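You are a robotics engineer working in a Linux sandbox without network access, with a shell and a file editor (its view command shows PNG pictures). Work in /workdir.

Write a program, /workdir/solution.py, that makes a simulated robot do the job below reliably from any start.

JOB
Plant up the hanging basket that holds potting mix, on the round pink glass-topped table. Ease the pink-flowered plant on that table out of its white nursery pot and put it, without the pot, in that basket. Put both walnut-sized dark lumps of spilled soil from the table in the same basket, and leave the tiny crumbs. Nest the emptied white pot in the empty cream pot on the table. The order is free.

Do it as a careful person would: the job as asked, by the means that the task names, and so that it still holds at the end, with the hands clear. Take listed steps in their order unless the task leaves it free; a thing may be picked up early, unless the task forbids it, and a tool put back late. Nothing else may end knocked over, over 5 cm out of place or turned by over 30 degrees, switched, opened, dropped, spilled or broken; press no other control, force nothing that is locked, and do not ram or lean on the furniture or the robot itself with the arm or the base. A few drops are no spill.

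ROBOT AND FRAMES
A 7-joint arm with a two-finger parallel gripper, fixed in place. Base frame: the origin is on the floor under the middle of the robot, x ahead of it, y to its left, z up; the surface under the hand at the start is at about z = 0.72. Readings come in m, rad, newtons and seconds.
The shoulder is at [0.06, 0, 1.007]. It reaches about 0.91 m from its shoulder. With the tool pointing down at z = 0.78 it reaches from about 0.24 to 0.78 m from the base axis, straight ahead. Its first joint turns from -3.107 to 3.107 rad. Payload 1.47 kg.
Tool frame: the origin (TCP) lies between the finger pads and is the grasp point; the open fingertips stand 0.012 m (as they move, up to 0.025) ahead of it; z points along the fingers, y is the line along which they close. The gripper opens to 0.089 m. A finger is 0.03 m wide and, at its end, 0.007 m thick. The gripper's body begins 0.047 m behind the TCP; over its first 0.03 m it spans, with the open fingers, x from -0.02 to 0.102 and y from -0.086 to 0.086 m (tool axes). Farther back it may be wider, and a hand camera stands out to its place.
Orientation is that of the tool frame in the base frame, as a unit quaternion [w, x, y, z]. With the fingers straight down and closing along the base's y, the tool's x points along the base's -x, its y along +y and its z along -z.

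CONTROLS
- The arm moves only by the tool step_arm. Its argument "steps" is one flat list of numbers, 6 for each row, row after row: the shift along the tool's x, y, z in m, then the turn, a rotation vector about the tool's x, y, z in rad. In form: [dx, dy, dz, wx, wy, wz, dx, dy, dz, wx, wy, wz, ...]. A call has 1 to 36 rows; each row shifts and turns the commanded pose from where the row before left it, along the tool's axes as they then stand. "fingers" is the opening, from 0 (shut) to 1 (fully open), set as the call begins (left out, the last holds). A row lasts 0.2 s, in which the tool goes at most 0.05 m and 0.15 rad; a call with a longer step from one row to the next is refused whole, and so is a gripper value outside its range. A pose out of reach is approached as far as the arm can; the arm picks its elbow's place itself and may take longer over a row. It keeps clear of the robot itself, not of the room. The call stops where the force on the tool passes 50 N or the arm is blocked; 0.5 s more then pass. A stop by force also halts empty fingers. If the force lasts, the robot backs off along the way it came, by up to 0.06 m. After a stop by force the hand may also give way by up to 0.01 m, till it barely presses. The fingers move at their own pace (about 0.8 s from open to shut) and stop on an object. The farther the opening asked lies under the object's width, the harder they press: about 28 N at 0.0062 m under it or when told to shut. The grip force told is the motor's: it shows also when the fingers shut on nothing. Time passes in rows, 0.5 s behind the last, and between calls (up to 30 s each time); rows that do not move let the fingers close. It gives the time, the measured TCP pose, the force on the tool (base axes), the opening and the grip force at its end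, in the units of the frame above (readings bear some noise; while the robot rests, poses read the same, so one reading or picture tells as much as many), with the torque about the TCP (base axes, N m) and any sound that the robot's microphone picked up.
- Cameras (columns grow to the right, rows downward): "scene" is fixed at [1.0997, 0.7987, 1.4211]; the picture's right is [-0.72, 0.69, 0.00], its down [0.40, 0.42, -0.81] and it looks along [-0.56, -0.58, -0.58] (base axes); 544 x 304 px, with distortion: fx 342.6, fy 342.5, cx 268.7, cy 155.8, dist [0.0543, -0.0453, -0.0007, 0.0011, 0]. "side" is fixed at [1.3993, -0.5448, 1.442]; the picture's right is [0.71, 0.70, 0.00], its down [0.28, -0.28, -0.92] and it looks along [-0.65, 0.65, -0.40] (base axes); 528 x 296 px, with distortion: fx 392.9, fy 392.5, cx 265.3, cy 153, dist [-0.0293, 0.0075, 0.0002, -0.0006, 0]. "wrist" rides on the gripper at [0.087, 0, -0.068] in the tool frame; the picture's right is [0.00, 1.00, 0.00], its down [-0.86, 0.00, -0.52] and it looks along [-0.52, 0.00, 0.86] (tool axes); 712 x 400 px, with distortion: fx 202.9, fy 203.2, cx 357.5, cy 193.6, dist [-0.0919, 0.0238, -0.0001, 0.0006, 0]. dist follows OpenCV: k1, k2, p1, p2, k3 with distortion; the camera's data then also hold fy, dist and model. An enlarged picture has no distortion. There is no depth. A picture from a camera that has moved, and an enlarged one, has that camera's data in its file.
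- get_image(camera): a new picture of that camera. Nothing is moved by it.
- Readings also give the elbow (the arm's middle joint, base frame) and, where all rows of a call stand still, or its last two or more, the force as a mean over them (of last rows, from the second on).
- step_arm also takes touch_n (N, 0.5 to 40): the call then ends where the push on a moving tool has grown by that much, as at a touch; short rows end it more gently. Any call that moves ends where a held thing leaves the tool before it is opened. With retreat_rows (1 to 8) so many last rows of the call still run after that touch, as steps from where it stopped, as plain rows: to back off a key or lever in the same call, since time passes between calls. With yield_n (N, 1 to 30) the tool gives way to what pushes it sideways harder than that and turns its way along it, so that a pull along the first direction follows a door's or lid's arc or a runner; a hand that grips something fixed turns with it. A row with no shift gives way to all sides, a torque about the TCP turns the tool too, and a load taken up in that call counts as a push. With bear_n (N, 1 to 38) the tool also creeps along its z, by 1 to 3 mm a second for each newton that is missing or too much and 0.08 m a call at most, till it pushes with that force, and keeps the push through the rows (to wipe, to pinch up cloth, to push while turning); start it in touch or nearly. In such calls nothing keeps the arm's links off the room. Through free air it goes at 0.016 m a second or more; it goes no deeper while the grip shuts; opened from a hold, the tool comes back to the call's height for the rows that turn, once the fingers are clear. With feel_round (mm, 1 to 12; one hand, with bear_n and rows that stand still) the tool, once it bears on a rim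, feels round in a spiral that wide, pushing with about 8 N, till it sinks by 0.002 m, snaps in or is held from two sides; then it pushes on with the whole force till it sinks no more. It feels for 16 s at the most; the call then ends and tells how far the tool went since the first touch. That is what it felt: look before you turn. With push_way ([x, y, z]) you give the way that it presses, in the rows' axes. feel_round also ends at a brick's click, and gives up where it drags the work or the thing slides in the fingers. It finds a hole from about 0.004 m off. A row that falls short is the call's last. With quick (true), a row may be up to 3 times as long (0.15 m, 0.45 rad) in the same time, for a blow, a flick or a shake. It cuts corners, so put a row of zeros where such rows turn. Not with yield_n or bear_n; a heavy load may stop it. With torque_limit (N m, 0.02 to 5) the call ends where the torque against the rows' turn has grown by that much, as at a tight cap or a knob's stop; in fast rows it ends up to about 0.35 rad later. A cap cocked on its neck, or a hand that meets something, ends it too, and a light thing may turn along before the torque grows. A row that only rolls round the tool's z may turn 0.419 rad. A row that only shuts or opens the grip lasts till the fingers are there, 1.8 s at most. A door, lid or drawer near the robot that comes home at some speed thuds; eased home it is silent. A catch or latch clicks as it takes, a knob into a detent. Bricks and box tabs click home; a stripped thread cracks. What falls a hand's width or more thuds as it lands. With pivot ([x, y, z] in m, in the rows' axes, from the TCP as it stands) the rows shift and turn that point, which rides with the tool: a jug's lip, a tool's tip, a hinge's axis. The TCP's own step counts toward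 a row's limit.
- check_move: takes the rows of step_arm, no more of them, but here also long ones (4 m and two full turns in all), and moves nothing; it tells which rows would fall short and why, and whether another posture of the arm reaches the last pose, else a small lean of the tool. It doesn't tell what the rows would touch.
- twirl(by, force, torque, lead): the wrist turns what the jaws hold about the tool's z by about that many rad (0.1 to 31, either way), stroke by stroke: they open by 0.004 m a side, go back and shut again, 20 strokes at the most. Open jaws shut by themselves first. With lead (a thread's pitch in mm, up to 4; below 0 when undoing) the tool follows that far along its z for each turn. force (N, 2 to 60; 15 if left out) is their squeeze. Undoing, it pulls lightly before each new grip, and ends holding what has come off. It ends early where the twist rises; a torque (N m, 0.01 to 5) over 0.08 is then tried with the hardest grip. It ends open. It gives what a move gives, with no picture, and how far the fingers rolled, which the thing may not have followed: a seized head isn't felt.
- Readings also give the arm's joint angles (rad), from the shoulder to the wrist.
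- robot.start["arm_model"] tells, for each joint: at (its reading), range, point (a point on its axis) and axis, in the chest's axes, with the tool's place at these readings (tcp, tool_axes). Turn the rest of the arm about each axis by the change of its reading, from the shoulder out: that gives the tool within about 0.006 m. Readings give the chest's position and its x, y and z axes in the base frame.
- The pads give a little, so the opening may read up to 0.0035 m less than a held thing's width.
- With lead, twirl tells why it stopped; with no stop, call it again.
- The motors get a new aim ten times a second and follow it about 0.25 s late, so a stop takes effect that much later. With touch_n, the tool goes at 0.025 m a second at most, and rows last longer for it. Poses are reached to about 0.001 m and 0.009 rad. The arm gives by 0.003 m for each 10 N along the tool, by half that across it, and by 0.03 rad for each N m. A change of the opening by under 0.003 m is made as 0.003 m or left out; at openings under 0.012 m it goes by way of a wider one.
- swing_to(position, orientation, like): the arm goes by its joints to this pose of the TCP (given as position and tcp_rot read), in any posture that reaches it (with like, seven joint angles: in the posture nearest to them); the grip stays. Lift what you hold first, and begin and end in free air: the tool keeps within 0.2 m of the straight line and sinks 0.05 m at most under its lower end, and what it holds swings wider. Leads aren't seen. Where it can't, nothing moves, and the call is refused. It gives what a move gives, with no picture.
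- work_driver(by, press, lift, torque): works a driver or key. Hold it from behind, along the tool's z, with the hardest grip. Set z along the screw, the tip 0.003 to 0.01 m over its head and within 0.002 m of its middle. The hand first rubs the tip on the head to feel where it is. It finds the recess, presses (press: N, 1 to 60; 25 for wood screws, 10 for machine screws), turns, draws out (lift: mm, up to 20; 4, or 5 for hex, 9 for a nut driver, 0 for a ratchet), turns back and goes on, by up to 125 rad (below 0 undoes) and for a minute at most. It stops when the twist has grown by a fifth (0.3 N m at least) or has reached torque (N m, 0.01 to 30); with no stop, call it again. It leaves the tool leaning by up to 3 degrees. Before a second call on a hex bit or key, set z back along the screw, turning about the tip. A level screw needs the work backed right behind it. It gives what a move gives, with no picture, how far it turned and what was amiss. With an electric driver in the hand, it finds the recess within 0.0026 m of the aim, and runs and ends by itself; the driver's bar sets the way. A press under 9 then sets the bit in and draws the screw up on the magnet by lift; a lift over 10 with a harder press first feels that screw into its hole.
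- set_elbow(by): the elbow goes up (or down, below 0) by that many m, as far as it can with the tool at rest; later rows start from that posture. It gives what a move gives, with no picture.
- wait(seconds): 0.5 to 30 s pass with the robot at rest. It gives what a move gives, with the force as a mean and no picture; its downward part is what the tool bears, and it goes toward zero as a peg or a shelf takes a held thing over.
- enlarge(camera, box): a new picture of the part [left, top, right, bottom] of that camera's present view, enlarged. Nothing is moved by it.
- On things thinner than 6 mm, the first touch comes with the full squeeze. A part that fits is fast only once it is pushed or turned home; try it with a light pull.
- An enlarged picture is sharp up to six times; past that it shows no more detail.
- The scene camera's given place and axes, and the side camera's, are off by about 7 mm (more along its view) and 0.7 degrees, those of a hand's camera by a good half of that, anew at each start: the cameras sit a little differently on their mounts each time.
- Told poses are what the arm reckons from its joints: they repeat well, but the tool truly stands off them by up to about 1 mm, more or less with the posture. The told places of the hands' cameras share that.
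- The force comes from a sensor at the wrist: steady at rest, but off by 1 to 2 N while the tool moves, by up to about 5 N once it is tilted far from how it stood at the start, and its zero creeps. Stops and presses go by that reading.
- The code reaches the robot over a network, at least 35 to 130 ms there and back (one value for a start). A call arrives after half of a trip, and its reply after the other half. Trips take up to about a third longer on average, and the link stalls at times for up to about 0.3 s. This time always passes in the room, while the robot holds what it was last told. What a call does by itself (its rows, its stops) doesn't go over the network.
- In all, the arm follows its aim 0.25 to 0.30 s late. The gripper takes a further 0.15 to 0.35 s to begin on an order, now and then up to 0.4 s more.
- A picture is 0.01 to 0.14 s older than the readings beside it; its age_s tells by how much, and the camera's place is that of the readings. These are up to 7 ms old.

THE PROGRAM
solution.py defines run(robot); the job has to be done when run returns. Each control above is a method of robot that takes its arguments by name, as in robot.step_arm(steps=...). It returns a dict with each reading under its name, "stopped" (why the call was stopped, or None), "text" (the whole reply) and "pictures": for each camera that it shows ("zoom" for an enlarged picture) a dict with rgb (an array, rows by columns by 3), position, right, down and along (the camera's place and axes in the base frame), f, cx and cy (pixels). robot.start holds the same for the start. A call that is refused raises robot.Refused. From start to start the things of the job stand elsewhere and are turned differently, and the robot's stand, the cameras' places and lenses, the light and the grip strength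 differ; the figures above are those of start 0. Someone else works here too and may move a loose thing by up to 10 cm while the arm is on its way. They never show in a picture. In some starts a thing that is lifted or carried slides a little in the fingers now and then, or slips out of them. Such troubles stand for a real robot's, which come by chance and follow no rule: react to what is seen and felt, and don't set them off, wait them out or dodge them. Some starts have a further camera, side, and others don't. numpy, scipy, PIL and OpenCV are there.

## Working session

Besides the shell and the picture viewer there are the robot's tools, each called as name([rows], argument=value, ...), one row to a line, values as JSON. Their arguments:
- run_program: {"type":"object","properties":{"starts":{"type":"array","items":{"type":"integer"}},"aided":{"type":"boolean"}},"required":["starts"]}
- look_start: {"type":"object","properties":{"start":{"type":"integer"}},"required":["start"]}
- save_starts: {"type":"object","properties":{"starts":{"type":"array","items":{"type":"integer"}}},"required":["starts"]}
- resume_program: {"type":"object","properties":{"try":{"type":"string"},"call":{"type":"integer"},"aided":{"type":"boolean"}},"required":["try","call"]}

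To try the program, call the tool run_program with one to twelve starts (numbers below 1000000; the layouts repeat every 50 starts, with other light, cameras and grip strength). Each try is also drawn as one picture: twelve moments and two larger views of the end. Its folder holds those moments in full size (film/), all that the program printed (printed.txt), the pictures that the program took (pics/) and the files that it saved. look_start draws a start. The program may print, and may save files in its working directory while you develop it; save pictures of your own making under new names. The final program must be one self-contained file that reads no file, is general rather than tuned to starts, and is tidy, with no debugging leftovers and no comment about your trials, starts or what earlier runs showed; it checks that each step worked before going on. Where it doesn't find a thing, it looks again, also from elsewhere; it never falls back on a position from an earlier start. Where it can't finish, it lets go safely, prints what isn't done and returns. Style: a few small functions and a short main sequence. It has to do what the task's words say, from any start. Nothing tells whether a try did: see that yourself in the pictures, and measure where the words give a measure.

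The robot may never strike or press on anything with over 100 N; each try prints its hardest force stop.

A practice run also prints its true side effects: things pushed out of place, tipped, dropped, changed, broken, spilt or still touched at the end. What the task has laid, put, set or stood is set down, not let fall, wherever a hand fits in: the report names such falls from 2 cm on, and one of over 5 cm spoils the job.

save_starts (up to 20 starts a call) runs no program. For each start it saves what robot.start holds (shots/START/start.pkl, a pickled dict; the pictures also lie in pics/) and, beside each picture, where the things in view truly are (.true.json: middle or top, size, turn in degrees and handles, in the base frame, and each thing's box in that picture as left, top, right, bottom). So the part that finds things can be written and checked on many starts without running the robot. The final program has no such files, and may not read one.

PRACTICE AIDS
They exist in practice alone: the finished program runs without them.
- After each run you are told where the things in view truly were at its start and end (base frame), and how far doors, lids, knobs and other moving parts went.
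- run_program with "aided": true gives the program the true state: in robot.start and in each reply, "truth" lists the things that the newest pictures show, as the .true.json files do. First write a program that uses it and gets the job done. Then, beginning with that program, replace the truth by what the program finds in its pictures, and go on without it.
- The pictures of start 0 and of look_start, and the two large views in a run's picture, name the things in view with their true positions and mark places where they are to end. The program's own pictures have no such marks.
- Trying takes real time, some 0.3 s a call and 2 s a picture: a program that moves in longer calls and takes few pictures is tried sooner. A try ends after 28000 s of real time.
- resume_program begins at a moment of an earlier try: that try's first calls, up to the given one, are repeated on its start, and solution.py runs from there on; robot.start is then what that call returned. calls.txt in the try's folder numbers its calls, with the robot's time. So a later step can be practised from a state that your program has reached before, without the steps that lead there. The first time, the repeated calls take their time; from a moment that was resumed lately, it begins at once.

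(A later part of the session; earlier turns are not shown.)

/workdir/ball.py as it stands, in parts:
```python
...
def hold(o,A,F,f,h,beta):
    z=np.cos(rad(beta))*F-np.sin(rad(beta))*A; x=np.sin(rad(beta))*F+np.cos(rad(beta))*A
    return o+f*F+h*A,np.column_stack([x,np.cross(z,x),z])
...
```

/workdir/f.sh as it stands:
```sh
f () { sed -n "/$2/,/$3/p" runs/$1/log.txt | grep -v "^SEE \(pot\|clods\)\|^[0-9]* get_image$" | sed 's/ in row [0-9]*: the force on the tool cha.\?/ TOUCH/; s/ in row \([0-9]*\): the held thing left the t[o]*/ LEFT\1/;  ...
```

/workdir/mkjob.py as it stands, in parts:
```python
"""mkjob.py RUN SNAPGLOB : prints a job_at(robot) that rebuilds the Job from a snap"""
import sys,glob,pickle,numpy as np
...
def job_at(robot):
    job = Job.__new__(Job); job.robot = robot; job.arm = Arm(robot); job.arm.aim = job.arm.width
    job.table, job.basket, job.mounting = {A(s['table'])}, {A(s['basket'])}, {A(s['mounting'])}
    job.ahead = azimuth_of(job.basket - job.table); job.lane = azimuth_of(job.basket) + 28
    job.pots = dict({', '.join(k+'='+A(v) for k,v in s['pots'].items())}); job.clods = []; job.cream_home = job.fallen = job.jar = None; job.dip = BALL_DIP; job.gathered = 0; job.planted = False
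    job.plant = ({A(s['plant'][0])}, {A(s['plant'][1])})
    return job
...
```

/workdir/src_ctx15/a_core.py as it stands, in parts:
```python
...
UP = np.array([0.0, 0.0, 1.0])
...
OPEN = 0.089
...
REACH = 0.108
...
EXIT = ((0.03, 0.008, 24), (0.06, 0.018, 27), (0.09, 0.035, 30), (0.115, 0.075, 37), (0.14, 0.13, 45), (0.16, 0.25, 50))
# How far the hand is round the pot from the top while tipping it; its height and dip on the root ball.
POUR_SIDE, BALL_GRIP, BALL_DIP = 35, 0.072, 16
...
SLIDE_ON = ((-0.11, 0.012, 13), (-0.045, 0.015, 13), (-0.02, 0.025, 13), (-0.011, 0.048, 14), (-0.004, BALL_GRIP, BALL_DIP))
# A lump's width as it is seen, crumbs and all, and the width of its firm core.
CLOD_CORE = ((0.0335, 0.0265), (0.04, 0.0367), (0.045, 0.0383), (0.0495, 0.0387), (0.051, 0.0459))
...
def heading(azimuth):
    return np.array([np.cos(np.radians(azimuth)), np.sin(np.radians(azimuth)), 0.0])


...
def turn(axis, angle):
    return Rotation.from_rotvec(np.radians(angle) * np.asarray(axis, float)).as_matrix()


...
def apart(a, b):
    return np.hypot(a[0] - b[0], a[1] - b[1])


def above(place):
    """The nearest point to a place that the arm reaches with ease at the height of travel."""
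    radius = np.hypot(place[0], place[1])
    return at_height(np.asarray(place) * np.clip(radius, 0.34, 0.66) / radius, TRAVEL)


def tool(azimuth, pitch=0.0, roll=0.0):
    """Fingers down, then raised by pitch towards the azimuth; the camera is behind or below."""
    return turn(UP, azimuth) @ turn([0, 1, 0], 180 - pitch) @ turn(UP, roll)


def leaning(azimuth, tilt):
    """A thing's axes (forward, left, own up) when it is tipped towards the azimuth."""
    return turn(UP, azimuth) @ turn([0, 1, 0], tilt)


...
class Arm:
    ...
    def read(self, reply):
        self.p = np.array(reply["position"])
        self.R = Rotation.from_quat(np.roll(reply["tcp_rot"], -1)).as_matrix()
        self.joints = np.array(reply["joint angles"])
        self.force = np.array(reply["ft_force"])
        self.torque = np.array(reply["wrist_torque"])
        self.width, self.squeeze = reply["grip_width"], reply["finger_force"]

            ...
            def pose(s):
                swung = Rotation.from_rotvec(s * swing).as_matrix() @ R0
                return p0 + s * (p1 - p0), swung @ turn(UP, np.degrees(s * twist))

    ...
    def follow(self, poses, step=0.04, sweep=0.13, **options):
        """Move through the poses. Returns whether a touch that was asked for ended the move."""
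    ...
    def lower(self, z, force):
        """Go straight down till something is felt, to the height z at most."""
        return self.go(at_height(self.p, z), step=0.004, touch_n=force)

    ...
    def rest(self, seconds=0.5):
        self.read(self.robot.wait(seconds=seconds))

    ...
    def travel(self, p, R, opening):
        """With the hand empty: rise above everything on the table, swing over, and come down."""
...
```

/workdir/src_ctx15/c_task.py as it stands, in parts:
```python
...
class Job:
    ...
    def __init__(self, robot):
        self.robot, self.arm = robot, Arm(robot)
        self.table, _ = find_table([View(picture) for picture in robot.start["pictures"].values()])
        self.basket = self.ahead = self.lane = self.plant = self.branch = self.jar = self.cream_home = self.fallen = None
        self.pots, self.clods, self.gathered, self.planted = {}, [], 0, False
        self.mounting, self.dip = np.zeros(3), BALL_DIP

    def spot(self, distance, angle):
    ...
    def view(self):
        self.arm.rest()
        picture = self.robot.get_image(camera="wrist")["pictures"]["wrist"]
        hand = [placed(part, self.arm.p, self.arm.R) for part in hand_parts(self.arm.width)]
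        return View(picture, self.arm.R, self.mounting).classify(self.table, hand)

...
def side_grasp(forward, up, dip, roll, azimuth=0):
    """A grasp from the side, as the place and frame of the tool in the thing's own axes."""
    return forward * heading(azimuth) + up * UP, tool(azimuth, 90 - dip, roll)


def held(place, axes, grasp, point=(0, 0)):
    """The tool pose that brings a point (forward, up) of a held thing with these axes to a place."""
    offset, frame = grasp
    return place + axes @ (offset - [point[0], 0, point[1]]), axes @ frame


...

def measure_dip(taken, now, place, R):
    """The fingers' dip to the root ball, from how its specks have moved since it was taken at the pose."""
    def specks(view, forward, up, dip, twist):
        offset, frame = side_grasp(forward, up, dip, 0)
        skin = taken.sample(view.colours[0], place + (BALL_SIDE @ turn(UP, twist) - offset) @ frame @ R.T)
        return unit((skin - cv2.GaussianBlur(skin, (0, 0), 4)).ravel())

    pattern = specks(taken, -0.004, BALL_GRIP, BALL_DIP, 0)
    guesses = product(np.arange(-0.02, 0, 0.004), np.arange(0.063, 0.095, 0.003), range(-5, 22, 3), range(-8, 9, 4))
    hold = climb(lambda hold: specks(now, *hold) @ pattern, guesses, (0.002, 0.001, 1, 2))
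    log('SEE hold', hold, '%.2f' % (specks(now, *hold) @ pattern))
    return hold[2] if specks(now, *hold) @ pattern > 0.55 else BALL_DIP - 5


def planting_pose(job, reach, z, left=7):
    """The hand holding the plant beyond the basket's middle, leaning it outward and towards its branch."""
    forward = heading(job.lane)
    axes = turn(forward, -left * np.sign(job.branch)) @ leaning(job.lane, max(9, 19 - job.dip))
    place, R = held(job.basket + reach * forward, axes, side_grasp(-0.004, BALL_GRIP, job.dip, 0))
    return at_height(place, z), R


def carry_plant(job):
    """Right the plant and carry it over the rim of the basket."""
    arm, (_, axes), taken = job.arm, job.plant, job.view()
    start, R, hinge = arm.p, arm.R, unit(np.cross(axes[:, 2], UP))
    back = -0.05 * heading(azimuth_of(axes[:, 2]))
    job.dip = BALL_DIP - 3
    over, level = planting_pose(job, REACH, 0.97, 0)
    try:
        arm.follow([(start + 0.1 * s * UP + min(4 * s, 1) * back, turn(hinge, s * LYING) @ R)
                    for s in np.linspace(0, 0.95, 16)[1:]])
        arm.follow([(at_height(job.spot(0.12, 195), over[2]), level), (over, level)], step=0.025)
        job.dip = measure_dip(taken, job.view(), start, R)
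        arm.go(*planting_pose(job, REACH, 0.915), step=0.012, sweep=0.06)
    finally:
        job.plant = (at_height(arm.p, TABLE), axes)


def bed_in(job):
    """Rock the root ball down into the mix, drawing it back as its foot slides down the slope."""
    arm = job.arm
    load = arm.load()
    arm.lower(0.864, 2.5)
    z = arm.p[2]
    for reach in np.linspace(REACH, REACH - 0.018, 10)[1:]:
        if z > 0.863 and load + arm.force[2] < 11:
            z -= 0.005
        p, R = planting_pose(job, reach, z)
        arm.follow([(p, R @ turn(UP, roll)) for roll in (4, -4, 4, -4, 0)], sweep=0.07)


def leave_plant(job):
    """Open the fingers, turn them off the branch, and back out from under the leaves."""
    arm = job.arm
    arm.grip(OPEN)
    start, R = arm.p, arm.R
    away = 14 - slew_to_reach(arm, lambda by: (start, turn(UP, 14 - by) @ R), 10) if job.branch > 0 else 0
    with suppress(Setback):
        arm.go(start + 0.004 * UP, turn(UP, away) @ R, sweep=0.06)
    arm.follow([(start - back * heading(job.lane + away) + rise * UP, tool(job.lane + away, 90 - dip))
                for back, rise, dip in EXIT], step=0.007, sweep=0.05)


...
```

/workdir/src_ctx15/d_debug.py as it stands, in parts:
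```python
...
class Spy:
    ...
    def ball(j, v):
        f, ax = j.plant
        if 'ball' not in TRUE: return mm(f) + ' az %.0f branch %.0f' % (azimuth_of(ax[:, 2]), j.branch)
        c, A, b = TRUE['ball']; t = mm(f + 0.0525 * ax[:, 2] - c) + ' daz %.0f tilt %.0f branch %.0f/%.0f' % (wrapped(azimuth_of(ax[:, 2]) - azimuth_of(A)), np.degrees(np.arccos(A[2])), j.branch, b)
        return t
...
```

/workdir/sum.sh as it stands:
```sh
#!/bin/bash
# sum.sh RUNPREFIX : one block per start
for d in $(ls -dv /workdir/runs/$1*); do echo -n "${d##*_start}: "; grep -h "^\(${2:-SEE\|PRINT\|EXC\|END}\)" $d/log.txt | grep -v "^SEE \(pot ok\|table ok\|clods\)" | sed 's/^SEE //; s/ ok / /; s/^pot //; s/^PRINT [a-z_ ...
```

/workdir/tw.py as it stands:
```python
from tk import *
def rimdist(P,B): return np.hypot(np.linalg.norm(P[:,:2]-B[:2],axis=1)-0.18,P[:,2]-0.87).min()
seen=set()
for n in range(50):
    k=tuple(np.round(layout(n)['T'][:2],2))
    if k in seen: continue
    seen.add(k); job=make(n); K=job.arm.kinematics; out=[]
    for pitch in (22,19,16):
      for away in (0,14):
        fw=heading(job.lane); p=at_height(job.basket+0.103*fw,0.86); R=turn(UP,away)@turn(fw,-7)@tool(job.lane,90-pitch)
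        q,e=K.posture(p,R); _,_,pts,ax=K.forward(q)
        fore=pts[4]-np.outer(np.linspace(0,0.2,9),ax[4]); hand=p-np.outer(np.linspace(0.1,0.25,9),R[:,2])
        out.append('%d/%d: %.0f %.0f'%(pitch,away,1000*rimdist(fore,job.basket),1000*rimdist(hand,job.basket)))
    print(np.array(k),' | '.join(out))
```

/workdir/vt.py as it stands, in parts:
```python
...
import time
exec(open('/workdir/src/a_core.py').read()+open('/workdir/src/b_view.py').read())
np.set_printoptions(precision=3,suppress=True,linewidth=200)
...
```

View /workdir/runs/123_start70/film.png

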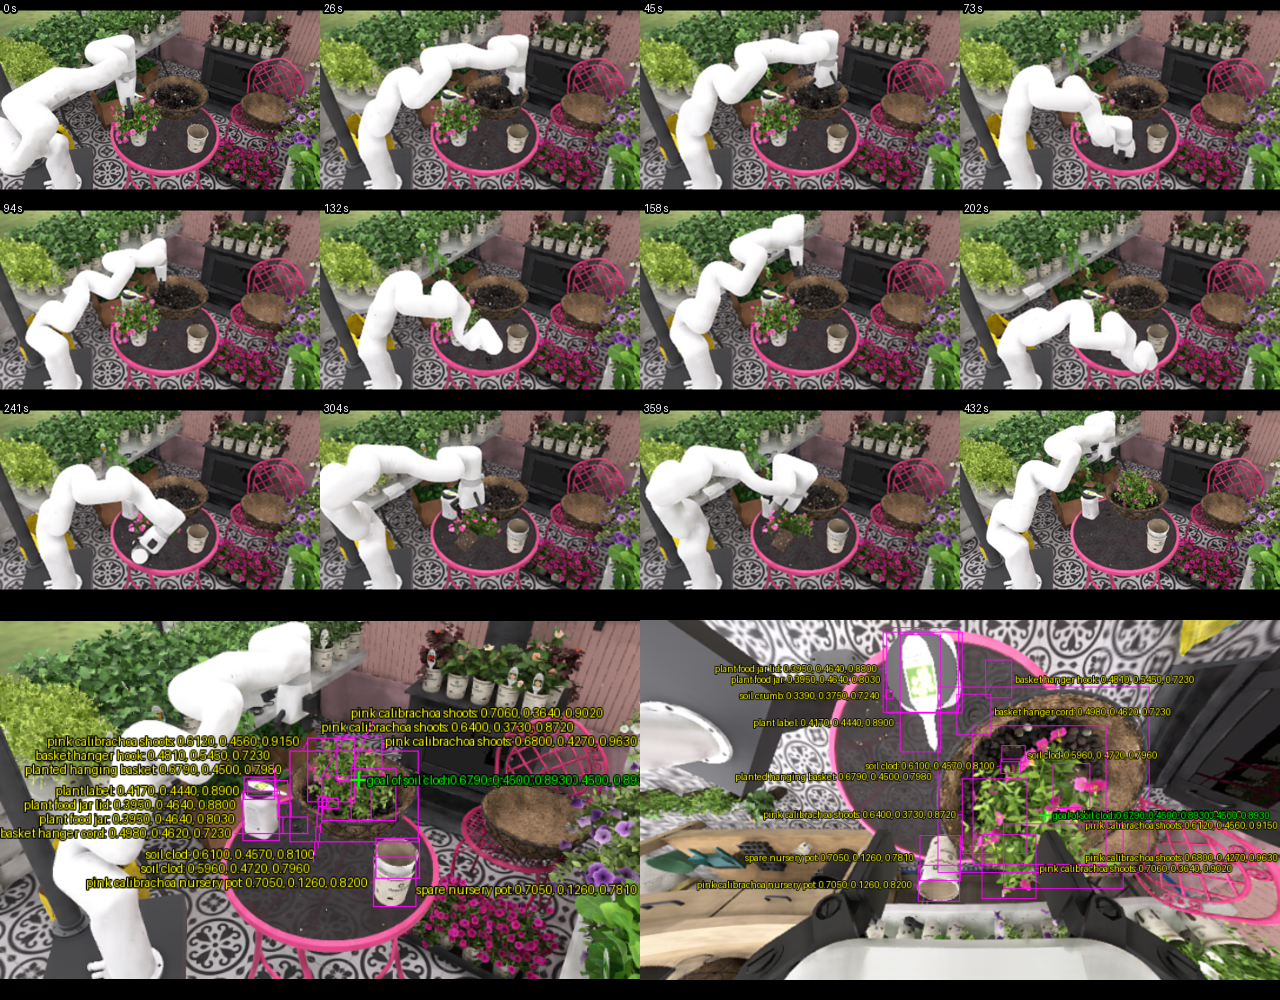

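```bash
cd /workdir; ./sum.sh 123 'SEE hold\|SEE truehold\|SEE mounting'; grep -h "SEE table" runs/123*/log.txt | awk 'NR%2==0'; python3 tw.py; cat tk.py | head -40
```

```text
64: mounting (-3 6) 0.65 0.66 0.62|truehold h73 dip 16.7 side -0.1|truehold h69 dip 14.0 side -0.2|hold [-0.004  0.07  12.812 -0.25 ] 0.89
70: mounting (-4 -2) 0.68 0.70 0.68|truehold h72 dip 14.9 side 0.5|truehold h69 dip 14.5 side 1.3|truehold h66 dip 10.1 side 0.7|hold [-0.011  0.072  8.75  -1.5  ] 0.89
72: mounting (-5 1) 0.76 0.65 0.66|truehold h72 dip 16.5 side -1.0|truehold h69 dip 14.8 side 0.3|hold [-0.004  0.069 15.875 -2.125] 0.90
73: mounting (-4 -2) 0.62 0.57 0.57|truehold h72 dip 13.7 side 0.3|truehold h72 dip 13.6 side 0.7|hold [-0.004  0.072 15.375 -0.125] 0.92
74: mounting (2 -0) 0.71 0.71 0.67|truehold h70 dip 14.6 side 1.7|truehold h70 dip 14.4 side 0.9|hold [-0.008  0.072 16.125 -1.5  ] 0.90
75: mounting (-1 -0) 0.65 0.65 0.50|truehold h71 dip 16.6 side -0.3|truehold h72 dip 15.1 side 0.2|hold [-0.004  0.072 14.688 -0.375] 0.94
76: mounting (-4 2) 0.61 0.55 0.62|truehold h72 dip 15.1 side -0.2|truehold h72 dip 14.9 side 0.1|hold [-0.004  0.072 15.312 -0.125] 0.94
77: mounting (-1 0) 0.69 0.69 0.70|truehold h69 dip 14.9 side 0.1|truehold h70 dip 14.6 side 0.2|hold [-0.004  0.073 14.5   -0.25 ] 0.93
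SEE table ok T(544 344) B(2 2) ahead 55 0.28
SEE table ok T(580 308) B(3 -2) ahead 54 0.26
SEE table ok T(540 268) B(2 -2) ahead 54 0.22
SEE table ok T(544 272) B(2 2) ahead 55 0.24
SEE table ok T(580 236) B(2 1) ahead 55 0.25
SEE table ok T(508 304) B(2 -1) ahead 55 0.24
SEE table ok T(544 272) B(2 0) ahead 55 0.23
SEE table ok T(540 340) B(0 2) ahead 55 0.24
[0.58 0.24] 22/0: 142 97 | 22/14: 128 96 | 19/0: 137 85 | 19/14: 121 83 | 16/0: 129 72 | 16/14: 113 70
[0.54 0.34] 22/0: 124 97 | 22/14: 114 96 | 19/0: 122 85 | 19/14: 108 83 | 16/0: 118 72 | 16/14: 101 70
[0.51 0.31] 22/0: 149 97 | 22/14: 134 96 | 19/0: 142 85 | 19/14: 126 83 | 16/0: 133 72 | 16/14: 118 70
[0.54 0.27] 22/0: 147 97 | 22/14: 132 96 | 19/0: 140 85 | 19/14: 125 83 | 16/0: 132 72 | 16/14: 116 70
[0.58 0.31] 22/0: 118 97 | 22/14: 109 96 | 19/0: 117 85 | 19/14: 104 83 | 16/0: 114 72 | 16/14: 97 70
[0.61 0.27] 22/0: 109 97 | 22/14: 102 96 | 19/0: 109 85 | 19/14: 97 83 | 16/0: 107 72 | 16/14: 90 70
[0.34 0.53] 22/0: 137 97 | 22/14: 123 96 | 19/0: 134 85 | 19/14: 117 83 | 16/0: 127 72 | 16/14: 109 70
from vt import *
import sys
exec(open('/workdir/src/c_task.py').read())
class FA:
    squeeze=20; width=0.085; aim=0.078; force=np.zeros(3)
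    def __init__(s,K): s.kinematics=K; s.rec=[]; s.q=None; s.p=None; s.R=None
    def to(s,p,R,fresh=False):
        K=s.kinematics
        if fresh or s.q is None: s.q,e=K.posture(p,R)
        else:
            for t in np.linspace(0,1,5)[1:]:
                Rm=Slerp([0,1],Rotation.from_matrix([s.R,R]))(t).as_matrix(); s.q,e=K.solve(s.q,s.p+t*(p-s.p),Rm,8)
        s.p,s.R=np.array(p),R; f=sys._getframe(2); f=f.f_back if f.f_code.co_name in('go','lower') else f
        s.rec.append((f.f_code.co_name,e,s.q.copy()))
    def travel(s,p,R,w): s.to(above(p),Arm.aloft(s,p,R),True); s.to(p,R)
    def follow(s,P,**k):
        for p,R in P: s.to(p,R)
    def go(s,p,R=None,**k): s.follow([(p,s.R if R is None else R)])
    def lower(s,z,f): s.go(at_height(s.p,z)); return False
    def grip(s,w): pass
    def holds(s): return True
    def rest(s): pass
    def load(s): s.n=getattr(s,'n',9)-3; return s.n
def make(n):
    L=layout(n); job=Job.__new__(Job); job.arm=FA(Kinematics(pickle.load(open('shots/%d/start.pkl'%n,'rb'))))
    job.table,job.basket=L['T'],L['B']; job.ahead=azimuth_of(L['B']-L['T']); job.lane=azimuth_of(L['B'])+28; job.pots=dict(white=L['P'],cream=L['C']); job.plant=(L['P'],np.eye(3)); job.clods=[]
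    job.view=lambda:None; job.see_pot=lambda *a:True; job.find=lambda *a:True; return job
def report(job,tag):
    out={}
    for n,e,q in job.arm.rec: out.setdefault(n,[]).append(np.r_[e,q])
    print(tag,*['%s e%.0f j4 %.2f|'%(n[:9],np.max(v,0)[0]*1e3,np.min(v,0)[4]) for n,v in out.items()])
def dry(n):
    job=make(n); unpot(job); job.plant=(job.spot(0.25,183)+0.03*UP,leaning(job.ahead+8,LYING)); job.branch=35
    globals()['Evidence']=lambda *a:None; globals()['find_lying']=lambda *a:(job.plant[0],0,1); job.hulls=lambda *a:0
    grasp_ball(job); carry_plant(job); bed_in(job); leave_plant(job); report(job,n)
if __name__=='__main__':
    seen=set()
    sl=slew_to_reach
    def slew_to_reach(*a): r=sl(*a); print(r,end=' '); return r
    for n in range(50):
```

```bash
cd /workdir; python3 - <<'E'
import re
p='src/c_task.py'; s=open(p).read()
s=s.replace('''        self.mounting, self.dip = np.zeros(3), BALL_DIP
''','''        self.mounting, self.hold = np.zeros(3), None
''')
s=s.replace('''def measure_dip(taken, now, place, R):
    """The fingers' dip to the root ball, from how its specks have moved since it was taken at the pose."""''','''def measure_hold(taken, now, place, R):
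    """The hand's place on the root ball (forward, up, dip), from how its specks have moved since it was taken."""''')
s=s.replace('''    pattern = specks(taken, -0.004, BALL_GRIP, BALL_DIP, 0)''','''    pattern = specks(taken, *BALL_HOLD, 0)''')
s=s.replace('''    return hold[2] if specks(now, *hold) @ pattern > 0.55 else BALL_DIP - 5
''','''    return hold[:3] if specks(now, *hold) @ pattern > 0.55 else SAGGED_HOLD
''')
s=s.replace('''@ leaning(job.lane, max(9, 19 - job.dip))
    place, R = held(job.basket + reach * forward, axes, side_grasp(-0.004, BALL_GRIP, job.dip, 0))''','''@ leaning(job.lane, max(9, 19 - job.hold[2]))
    place, R = held(job.basket + reach * forward, axes, side_grasp(*job.hold, 0))''')
s=s.replace('''    job.dip = BALL_DIP - 3
''','''    job.hold = SAGGED_HOLD
''')
s=s.replace("job.dip = measure_dip(taken","job.hold = measure_hold(taken")
old=s[s.index('def bed_in(job):'):s.index('def leave_plant(job):')]
new='''def bed_in(job):
    """Rock the root ball down into the mix till it stands firm, drawing it back as its foot slides down the slope."""
    arm = job.arm
    load = arm.load()
    arm.lower(0.88, 2.5)
    z, seated = arm.p[2], 0
    for step in range(1, 18):
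        if z > 0.857 and load + arm.force[2] < 10:
            z -= 0.005
        else:
            seated += 1
        p, R = planting_pose(job, REACH - 0.002 * min(step, 10), z)
        arm.follow([(p, R @ turn(UP, roll)) for roll in (4, -4, 4, -4, 0)], sweep=0.07)
        if seated >= 3 and step >= 10:
            break


'''
s=s.replace(old,new)
open(p,'w').write(s)
p='src/a_core.py'; s=open(p).read()
old=s[s.index("# How far the hand is round the pot"):s.index("# A lump's width as it is seen")]
new='''# How far the hand is round the pot from the top while tipping it.
POUR_SIDE = 35
# The hand on the root ball (forward and up in the ball's axes, and the dip): as it is taken, and as it usually hangs.
BALL_HOLD, SAGGED_HOLD = (-0.004, 0.072, 16), (-0.005, 0.071, 13)
# The hand on its way along the lying root ball.
SLIDE_ON = ((-0.11, 0.012, 13), (-0.045, 0.015, 13), (-0.02, 0.025, 13), (-0.011, 0.048, 14), BALL_HOLD)
'''
s=s.replace(old,new); open(p,'w').write(s)
s=open('mkjob.py').read().replace("job.dip = BALL_DIP;","job.hold = BALL_HOLD;"); open('mkjob.py','w').write(s)
E
grep -n "BALL_DIP\|BALL_GRIP\|\.dip" src/[abcd]_*.py
cat > mkp.sh <<'E'
#!/bin/bash
# mkp.sh : probe for bed_in resumes; picks the job by the hand's place
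cd /workdir
{ for k in "123_start64 23 -0.004,0.07,12.8" "123_start70 38 -0.011,0.072,8.75" "123_start73 28 -0.004,0.072,15.4"; do set -- $k
python3 mkjob.py $1 '*carry_plant' | sed "s/def job_at/def job_${1##*start}/; s/    return job/    job.branch = $2; job.hold = ($3); return job/"; done
cat <<'P'
def probe(robot):
    job = min((f(robot) for f in (job_64, job_70, job_73)), key=lambda j: apart(j.basket + 0.1 * heading(j.lane), j.arm.p))
    job.view(); bed_in(job); leave_plant(job); job.arm.travel(above(job.basket - 0.1 * heading(job.lane)), tool(job.lane + 60), OPEN); job.arm.rest(2); job.view()
P
} > src/p14.py
./b.sh a_core.py b_view.py c_task.py d_debug.py p14.py
E
chmod +x mkp.sh; ./mkp.sh; grep -c . src/p14.py
```

```text
24
```

resume_program(try="123_start64", call=222, aided=true)

```text
start 64: the program ran to its end; ended at 451 s after 23 calls; force stops 0; side effects: none; picture: runs/124_start64/film.png
truly, at the start (base frame, m): pink calibrachoa plant middle [0.378, 0.264, 0.776], turned -45.0 degrees; planted hanging basket middle [0.643, 0.485, 0.798], turned -35.0 degrees; soil clod middle [0.523, 0.216, 0.736], turned 147.0 degrees; soil clod middle [0.58, 0.115, 0.732], turned 89.0 degrees; pink calibrachoa nursery pot middle [0.378, 0.264, 0.781], turned -165.0 degrees; spare nursery pot middle [0.672, 0.163, 0.781], turned -45.0 degrees; pink calibrachoa shoots middle [0.376, 0.327, 0.901], turned to 0.2 degrees (shut 0.0, open -50.0); pink calibrachoa shoots middle [0.438, 0.26, 0.904], turned to 0.1 degrees (shut 0.0, open -50.0); pink calibrachoa shoots middle [0.383, 0.202, 0.896], turned to 0.1 degrees (shut 0.0, open -50.0); pink calibrachoa shoots middle [0.307, 0.273, 0.874], turned to 0.2 degrees (shut 0.0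, open -50.0); plant label middle [0.382, 0.48, 0.89], turned 51.0 degrees; plant food jar lid middle [0.36, 0.499, 0.88], turned -39.0 degrees; plant food jar middle [0.36, 0.499, 0.803], turned -39.0 degrees
truly, at the end (base frame, m): pink calibrachoa plant middle [0.681, 0.568, 0.84], turned -63.0 degrees; planted hanging basket middle [0.643, 0.486, 0.798], turned -35.0 degrees; soil clod middle [0.564, 0.487, 0.808], turned -140.0 degrees; soil clod middle [0.564, 0.515, 0.788], turned 149.0 degrees; pink calibrachoa nursery pot middle [0.67, 0.162, 0.818], turned 175.0 degrees; spare nursery pot middle [0.67, 0.162, 0.781], turned -43.0 degrees; pink calibrachoa shoots middle [0.696, 0.537, 0.97], turned to -0.3 degrees (shut 0.0, open -50.0); plant label middle [0.382, 0.48, 0.89], turned 51.0 degrees; plant food jar lid middle [0.36, 0.499, 0.88], turned -39.0 degrees; pink calibrachoa shoots middle [0.642, 0.622, 0.941], turned to -1.0 degrees (shut 0.0, open -50.0); pink calibrachoa shoots middle [0.766, 0.572, 0.953], turned to 0.7 degrees (shut 0.0, open -50.0); plant food jar middle [0.36, 0.499, 0.803], turned -39.0 degrees; pink calibrachoa shoots middle [0.727, 0.655, 0.94], turned to 0.8 degrees (shut 0.0, open -50.0); basket hanger cord middle [0.462, 0.498, 0.723]; basket hanger hook middle [0.445, 0.58, 0.723], turned 15.0 degrees
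truly, parts that move: pink calibrachoa shoots turns from 0 (shut) to -50 (open) degrees: 0.2 at the start, 0.2 to 0.2 on the way, 0.2 at the end; pink calibrachoa shoots turns from 0 (shut) to -50 (open) degrees: 0.1 at the start, 0.1 to 0.1 on the way, 0.1 at the end; pink calibrachoa shoots turns from 0 (shut) to -50 (open) degrees: 0.1 at the start, 0.1 to 0.1 on the way, 0.1 at the end; pink calibrachoa shoots turns from 0 (shut) to -50 (open) degrees: 0.2 at the start, 0.2 to 0.2 on the way, 0.2 at the end; green begonia shoots turns from 0 (shut) to -50 (open) degrees: 0 at the start, 0 to 0 on the way, 0 at the end; green begonia shoots turns from 0 (shut) to -50 (open) degrees: 0 at the start, 0 to 0 on the way, 0 at the end; pink calibrachoa shoots turns from 0 (shut) to -50 (open) degrees: 0.1 at the start, 0.1 to 0.1 on the way, 0.1 at the end; pink calibrachoa shoots turns from 0 (shut) to -50 (open) degrees: 0.2 at the start, 0.2 to 0.2 on the way, 0.2 at the end
```

```bash
cd /workdir; python3 tl.py 124; . ./f.sh; f 124_start64 "PHASE bed_in" "END" 40 150
```

```text
 124/64 F 4 tcp854  90, 10,841 t18 -30 |  90, 10,841 t18 -20 |  91, 10,842 t16 -14 |  91,  2,840 t19   - => fwd 18 left -6
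PHASE bed_in
3 (681 591 915) F1,-2,-2 w84.4/15 
4 (681 591 886) F-1,-0,-1 w83.2/16 TOUCH pl(682 588 870 t19 y-71) sh[-17]
5 (680 589 882) F-1,-1,-2 w82.8/15  pl(682 587 867 t18 y-71) sh[-18]
6 (680 587 876) F-0,-2,-1 w82.4/15  pl(681 585 861 t18 y-70) sh[-21]
7 (679 584 871) F0,-4,-0 w82.4/14  pl(680 582 856 t18 y-70) sh[-23]
8 (678 584 867) F0,-4,0 w82.8/17  pl(679 581 853 t18 y-69) sh[-25]
9 (677 582 863) F1,-4,2 w82.4/17  pl(678 579 849 t18 y-70) sh[-28]
10 (678 579 858) F2,-4,4 w82.8/17  pl(678 576 844 t18 y-70) sh[-30]
11 (676 578 855) F2,-4,4 w82.8/17  sh[-30]
12 (674 577 855) F2,-4,3 w82.8/16  pl(674 574 842 t18 y-69) sh[-30]
13 (673 575 855) F2,-2,2 w82.8/16  sh[-29]
14 (672 574 854) F1,-2,2 w82.8/16  pl(672 571 841 t18 y-69) sh[-30]
PHASE leave_plant
15 (672 574 855) F0,-0,-1 w88.8/0  sh[-20]
16 (672 574 856) F0,-1,-0 w88.8/0  pl(672 572 842 t16 y-59) sh[-14]
17 (644 430 1018) F-0,-0,-1 w88.8/0  pl(680 568 840 t19 y-63)
18 (642 415 1104) F0,-0,-1 w88.8/0 
19 (552 362 1070) F-0,-0,0 w88.8/0 
20 (552 362 1070) F-0,-0,-0 w88.8/0 
21 (552 362 1070) F-0,-0,0 w88.8/0 
22 (552 362 1070) F-0,-0,0 w88.8/0 
END tilt 19 [0.23 0.23 0.95]
```

resume_program(try="123_start70", call=212, aided=true)

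```text
start 70: the program ran to its end; ended at 443 s after 27 calls; force stops 0; side effects: none; picture: runs/125_start70/film.png
truly, at the start (base frame, m): pink calibrachoa plant middle [0.413, 0.229, 0.776], turned -45.0 degrees; planted hanging basket middle [0.679, 0.45, 0.798], turned -35.0 degrees; soil clod middle [0.54, 0.186, 0.736], turned -125.0 degrees; soil clod middle [0.521, 0.062, 0.732], turned 43.0 degrees; pink calibrachoa nursery pot middle [0.413, 0.229, 0.781], turned -165.0 degrees; spare nursery pot middle [0.707, 0.128, 0.781], turned -45.0 degrees; pink calibrachoa shoots middle [0.419, 0.167, 0.896], turned to 0.1 degrees (shut 0.0, open -50.0); pink calibrachoa shoots middle [0.473, 0.225, 0.904], turned to 0.1 degrees (shut 0.0, open -50.0); pink calibrachoa shoots middle [0.343, 0.237, 0.874], turned to 0.2 degrees (shut 0.0, open -50.0); pink calibrachoa shoots middle [0.411, 0.292, 0.901], turned to 0.2 degrees (shut 0.0, open -50.0)
truly, at the end (base frame, m): pink calibrachoa plant middle [0.721, 0.538, 0.847], turned -64.0 degrees; planted hanging basket middle [0.679, 0.45, 0.798], turned -35.0 degrees; soil clod middle [0.611, 0.457, 0.809], turned 24.0 degrees; soil clod middle [0.596, 0.472, 0.796], turned -39.0 degrees; pink calibrachoa nursery pot middle [0.705, 0.126, 0.82], turned -179.0 degrees; spare nursery pot middle [0.705, 0.126, 0.781], turned -45.0 degrees; pink calibrachoa shoots middle [0.703, 0.497, 0.973], turned to -0.4 degrees (shut 0.0, open -50.0); plant label middle [0.417, 0.444, 0.89], turned 51.0 degrees; plant food jar lid middle [0.395, 0.464, 0.88], turned -39.0 degrees; pink calibrachoa shoots middle [0.66, 0.582, 0.944], turned to -6.1 degrees (shut 0.0, open -50.0); pink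 calibrachoa shoots middle [0.773, 0.533, 0.978], turned to 0.6 degrees (shut 0.0, open -50.0); pink calibrachoa shoots middle [0.737, 0.616, 0.962], turned to 0.9 degrees (shut 0.0, open -50.0); plant food jar middle [0.395, 0.464, 0.803], turned -39.0 degrees; basket hanger cord middle [0.498, 0.462, 0.723]; basket hanger hook middle [0.481, 0.545, 0.723], turned 15.0 degrees
truly, parts that move: pink calibrachoa shoots turns from 0 (shut) to -50 (open) degrees: 0.1 at the start, -9.5 to 0.1 on the way, -9.5 at the end; pink calibrachoa shoots turns from 0 (shut) to -50 (open) degrees: 0.1 at the start, 0.1 to 0.1 on the way, 0.1 at the end; pink calibrachoa shoots turns from 0 (shut) to -50 (open) degrees: 0.2 at the start, 0.2 to 0.2 on the way, 0.2 at the end; pink calibrachoa shoots turns from 0 (shut) to -50 (open) degrees: 0.2 at the start, 0.2 to 0.2 on the way, 0.2 at the end; pink calibrachoa shoots turns from 0 (shut) to -50 (open) degrees: 0.3 at the start, 0.3 to 0.3 on the way, 0.3 at the end; pink calibrachoa shoots turns from 0 (shut) to -50 (open) degrees: -9.6 at the start, -9.6 to -9.6 on the way, -9.6 at the end; pink calibrachoa shoots turns from 0 (shut) to -50 (open) degrees: 0.1 at the start, 0.1 to 0.1 on the way, 0.1 at the end; pink calibrachoa shoots turns from 0 (shut) to -50 (open) degrees: 0.2 at the start, 0.2 to 0.2 on the way, 0.2 at the end
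```

resume_program(try="123_start73", call=211, aided=true)

```text
start 73: the program ran to its end; ended at 425 s after 27 calls; force stops 0; side effects: none; picture: runs/126_start73/film.png
truly, at the start (base frame, m): pink calibrachoa plant middle [0.378, 0.193, 0.776], turned -45.0 degrees; planted hanging basket middle [0.643, 0.415, 0.798], turned -35.0 degrees; soil clod middle [0.51, 0.12, 0.736], turned -180.0 degrees; soil clod middle [0.582, 0.043, 0.732], turned -156.0 degrees; pink calibrachoa nursery pot middle [0.378, 0.193, 0.781], turned -165.0 degrees; spare nursery pot middle [0.672, 0.092, 0.781], turned -45.0 degrees; pink calibrachoa shoots middle [0.383, 0.132, 0.896], turned to 0.1 degrees (shut 0.0, open -50.0); pink calibrachoa shoots middle [0.438, 0.189, 0.904], turned to 0.1 degrees (shut 0.0, open -50.0)
truly, at the end (base frame, m): pink calibrachoa plant middle [0.686, 0.497, 0.841], turned -63.0 degrees; planted hanging basket middle [0.643, 0.415, 0.798], turned -35.0 degrees; soil clod middle [0.575, 0.422, 0.803], turned -23.0 degrees; soil clod middle [0.568, 0.451, 0.79], turned -45.0 degrees; pink calibrachoa nursery pot middle [0.67, 0.092, 0.82], turned 179.0 degrees; spare nursery pot middle [0.67, 0.092, 0.781], turned -42.0 degrees; pink calibrachoa shoots middle [0.683, 0.468, 0.972], turned to -0.6 degrees (shut 0.0, open -50.0); pink calibrachoa shoots middle [0.638, 0.55, 0.942], turned to -8.3 degrees (shut 0.0, open -50.0); pink calibrachoa shoots middle [0.754, 0.504, 0.965], turned to 0.4 degrees (shut 0.0, open -50.0); plant label middle [0.382, 0.409, 0.89], turned 51.0 degrees; plant food jar lid middle [0.36, 0.428, 0.88], turned -39.0 degrees; pink calibrachoa shoots middle [0.715, 0.586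, 0.945], turned to 0.8 degrees (shut 0.0, open -50.0); plant food jar middle [0.36, 0.428, 0.803], turned -39.0 degrees; basket hanger cord middle [0.462, 0.427, 0.723]; soil crumb middle [0.346, 0.255, 0.725], turned -45.0 degrees
truly, parts that move: pink calibrachoa shoots turns from 0 (shut) to -50 (open) degrees: 0.1 at the start, -7.8 to 0.1 on the way, -7.8 at the end; pink calibrachoa shoots turns from 0 (shut) to -50 (open) degrees: 0.1 at the start, 0.1 to 0.1 on the way, 0.1 at the end; pink calibrachoa shoots turns from 0 (shut) to -50 (open) degrees: 0.2 at the start, 0.2 to 0.2 on the way, 0.2 at the end; pink calibrachoa shoots turns from 0 (shut) to -50 (open) degrees: 0.2 at the start, 0.2 to 0.2 on the way, 0.2 at the end; pink calibrachoa shoots turns from 0 (shut) to -50 (open) degrees: 0.3 at the start, 0.3 to 0.3 on the way, 0.3 at the end; pink calibrachoa shoots turns from 0 (shut) to -50 (open) degrees: -9.6 at the start, -9.6 to -9.6 on the way, -9.6 at the end; pink calibrachoa shoots turns from 0 (shut) to -50 (open) degrees: 0.2 at the start, 0.2 to 0.2 on the way, 0.2 at the end; pink calibrachoa shoots turns from 0 (shut) to -50 (open) degrees: 0.2 at the start, 0.2 to 0.2 on the way, 0.2 at the end
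```

```bash
cd /workdir; . ./f.sh; for r in 125_start70 126_start73; do f $r "PHASE bed_in" "END" 40 150 | tail -16; done
```

```text
13 (717 531 867) F-0,-2,5 w82.4/16  pl(724 544 852 t13 y-74) sh[-27]
14 (716 529 862) F-0,-1,7 w82.4/16  pl(723 542 848 t13 y-74) sh[-28]
15 (716 529 858) F-1,-3,8 w82.4/16  pl(722 542 844 t13 y-74) sh[-29]
16 (717 528 856) F-0,-2,8 w82.4/16  cl49(610 457 809 t99 y24) sh[-28]
17 (716 529 856) F0,-3,8 w82.4/16  sh[-29]
18 (716 529 856) F-0,-3,8 w82.4/16  sh[-29]
PHASE leave_plant
19 (716 529 855) F-0,-1,3 w88.8/0  pl(720 537 848 t8 y-72) sh[-12]
20 (716 530 856) F-0,-2,3 w88.8/0  pl(720 540 848 t9 y-63)
21 (678 388 1016) F-1,0,1 w88.8/0 
22 (675 372 1103) F-1,-0,1 w88.8/0 
23 (574 325 1071) F0,0,0 w88.8/0 
24 (574 326 1070) F0,0,-0 w88.8/0 
25 (574 326 1070) F0,0,-0 w88.8/0 
26 (574 326 1070) F0,0,-0 w88.8/0 
END tilt 9 [-0.03  0.15  0.99]
13 (685 506 863) F1,-2,3 w83.2/16  pl(688 505 845 t18 y-75) sh[-32]
14 (685 505 860) F0,-2,5 w82.8/15  pl(687 504 841 t18 y-74) sh[-32]
15 (685 504 854) F1,-1,7 w82.8/18  pl(686 503 837 t20 y-74) sh[-34]
16 (685 504 852) F1,-0,6 w82.8/18  sh[-36]
17 (685 504 853) F2,-1,6 w82.8/18  sh[-35]
18 (685 504 852) F1,0,6 w82.8/18  sh[-36]
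PHASE leave_plant
19 (684 504 851) F1,-1,1 w88.8/0  pl(685 500 841 t16 y-68) sh[-19]
20 (685 503 851) F1,-1,0 w88.8/0  sh[-16]
21 (647 363 1015) F0,-0,-0 w88.8/0  pl(686 497 841 t14 y-63)
22 (644 349 1102) F0,0,-0 w88.8/0 
23 (578 319 1070) F0,0,0 w88.8/0 
24 (578 318 1069) F0,-0,0 w88.8/0 
25 (578 318 1069) F0,-0,-0 w88.8/0 
26 (578 318 1069) F0,-0,-0 w88.8/0 
END tilt 14 [0.09 0.23 0.97]
```

```bash
cd /workdir; sed -i 's/def planting_pose(job, reach, z, left=7)/def planting_pose(job, reach, z, left=6)/; s/max(9, 19 - job.hold\[2\])/max(7, 19 - job.hold[2])/' src/c_task.py; ./b.sh a_core.py b_view.py c_task.py d_debug.py
```

```text
(no output)
```

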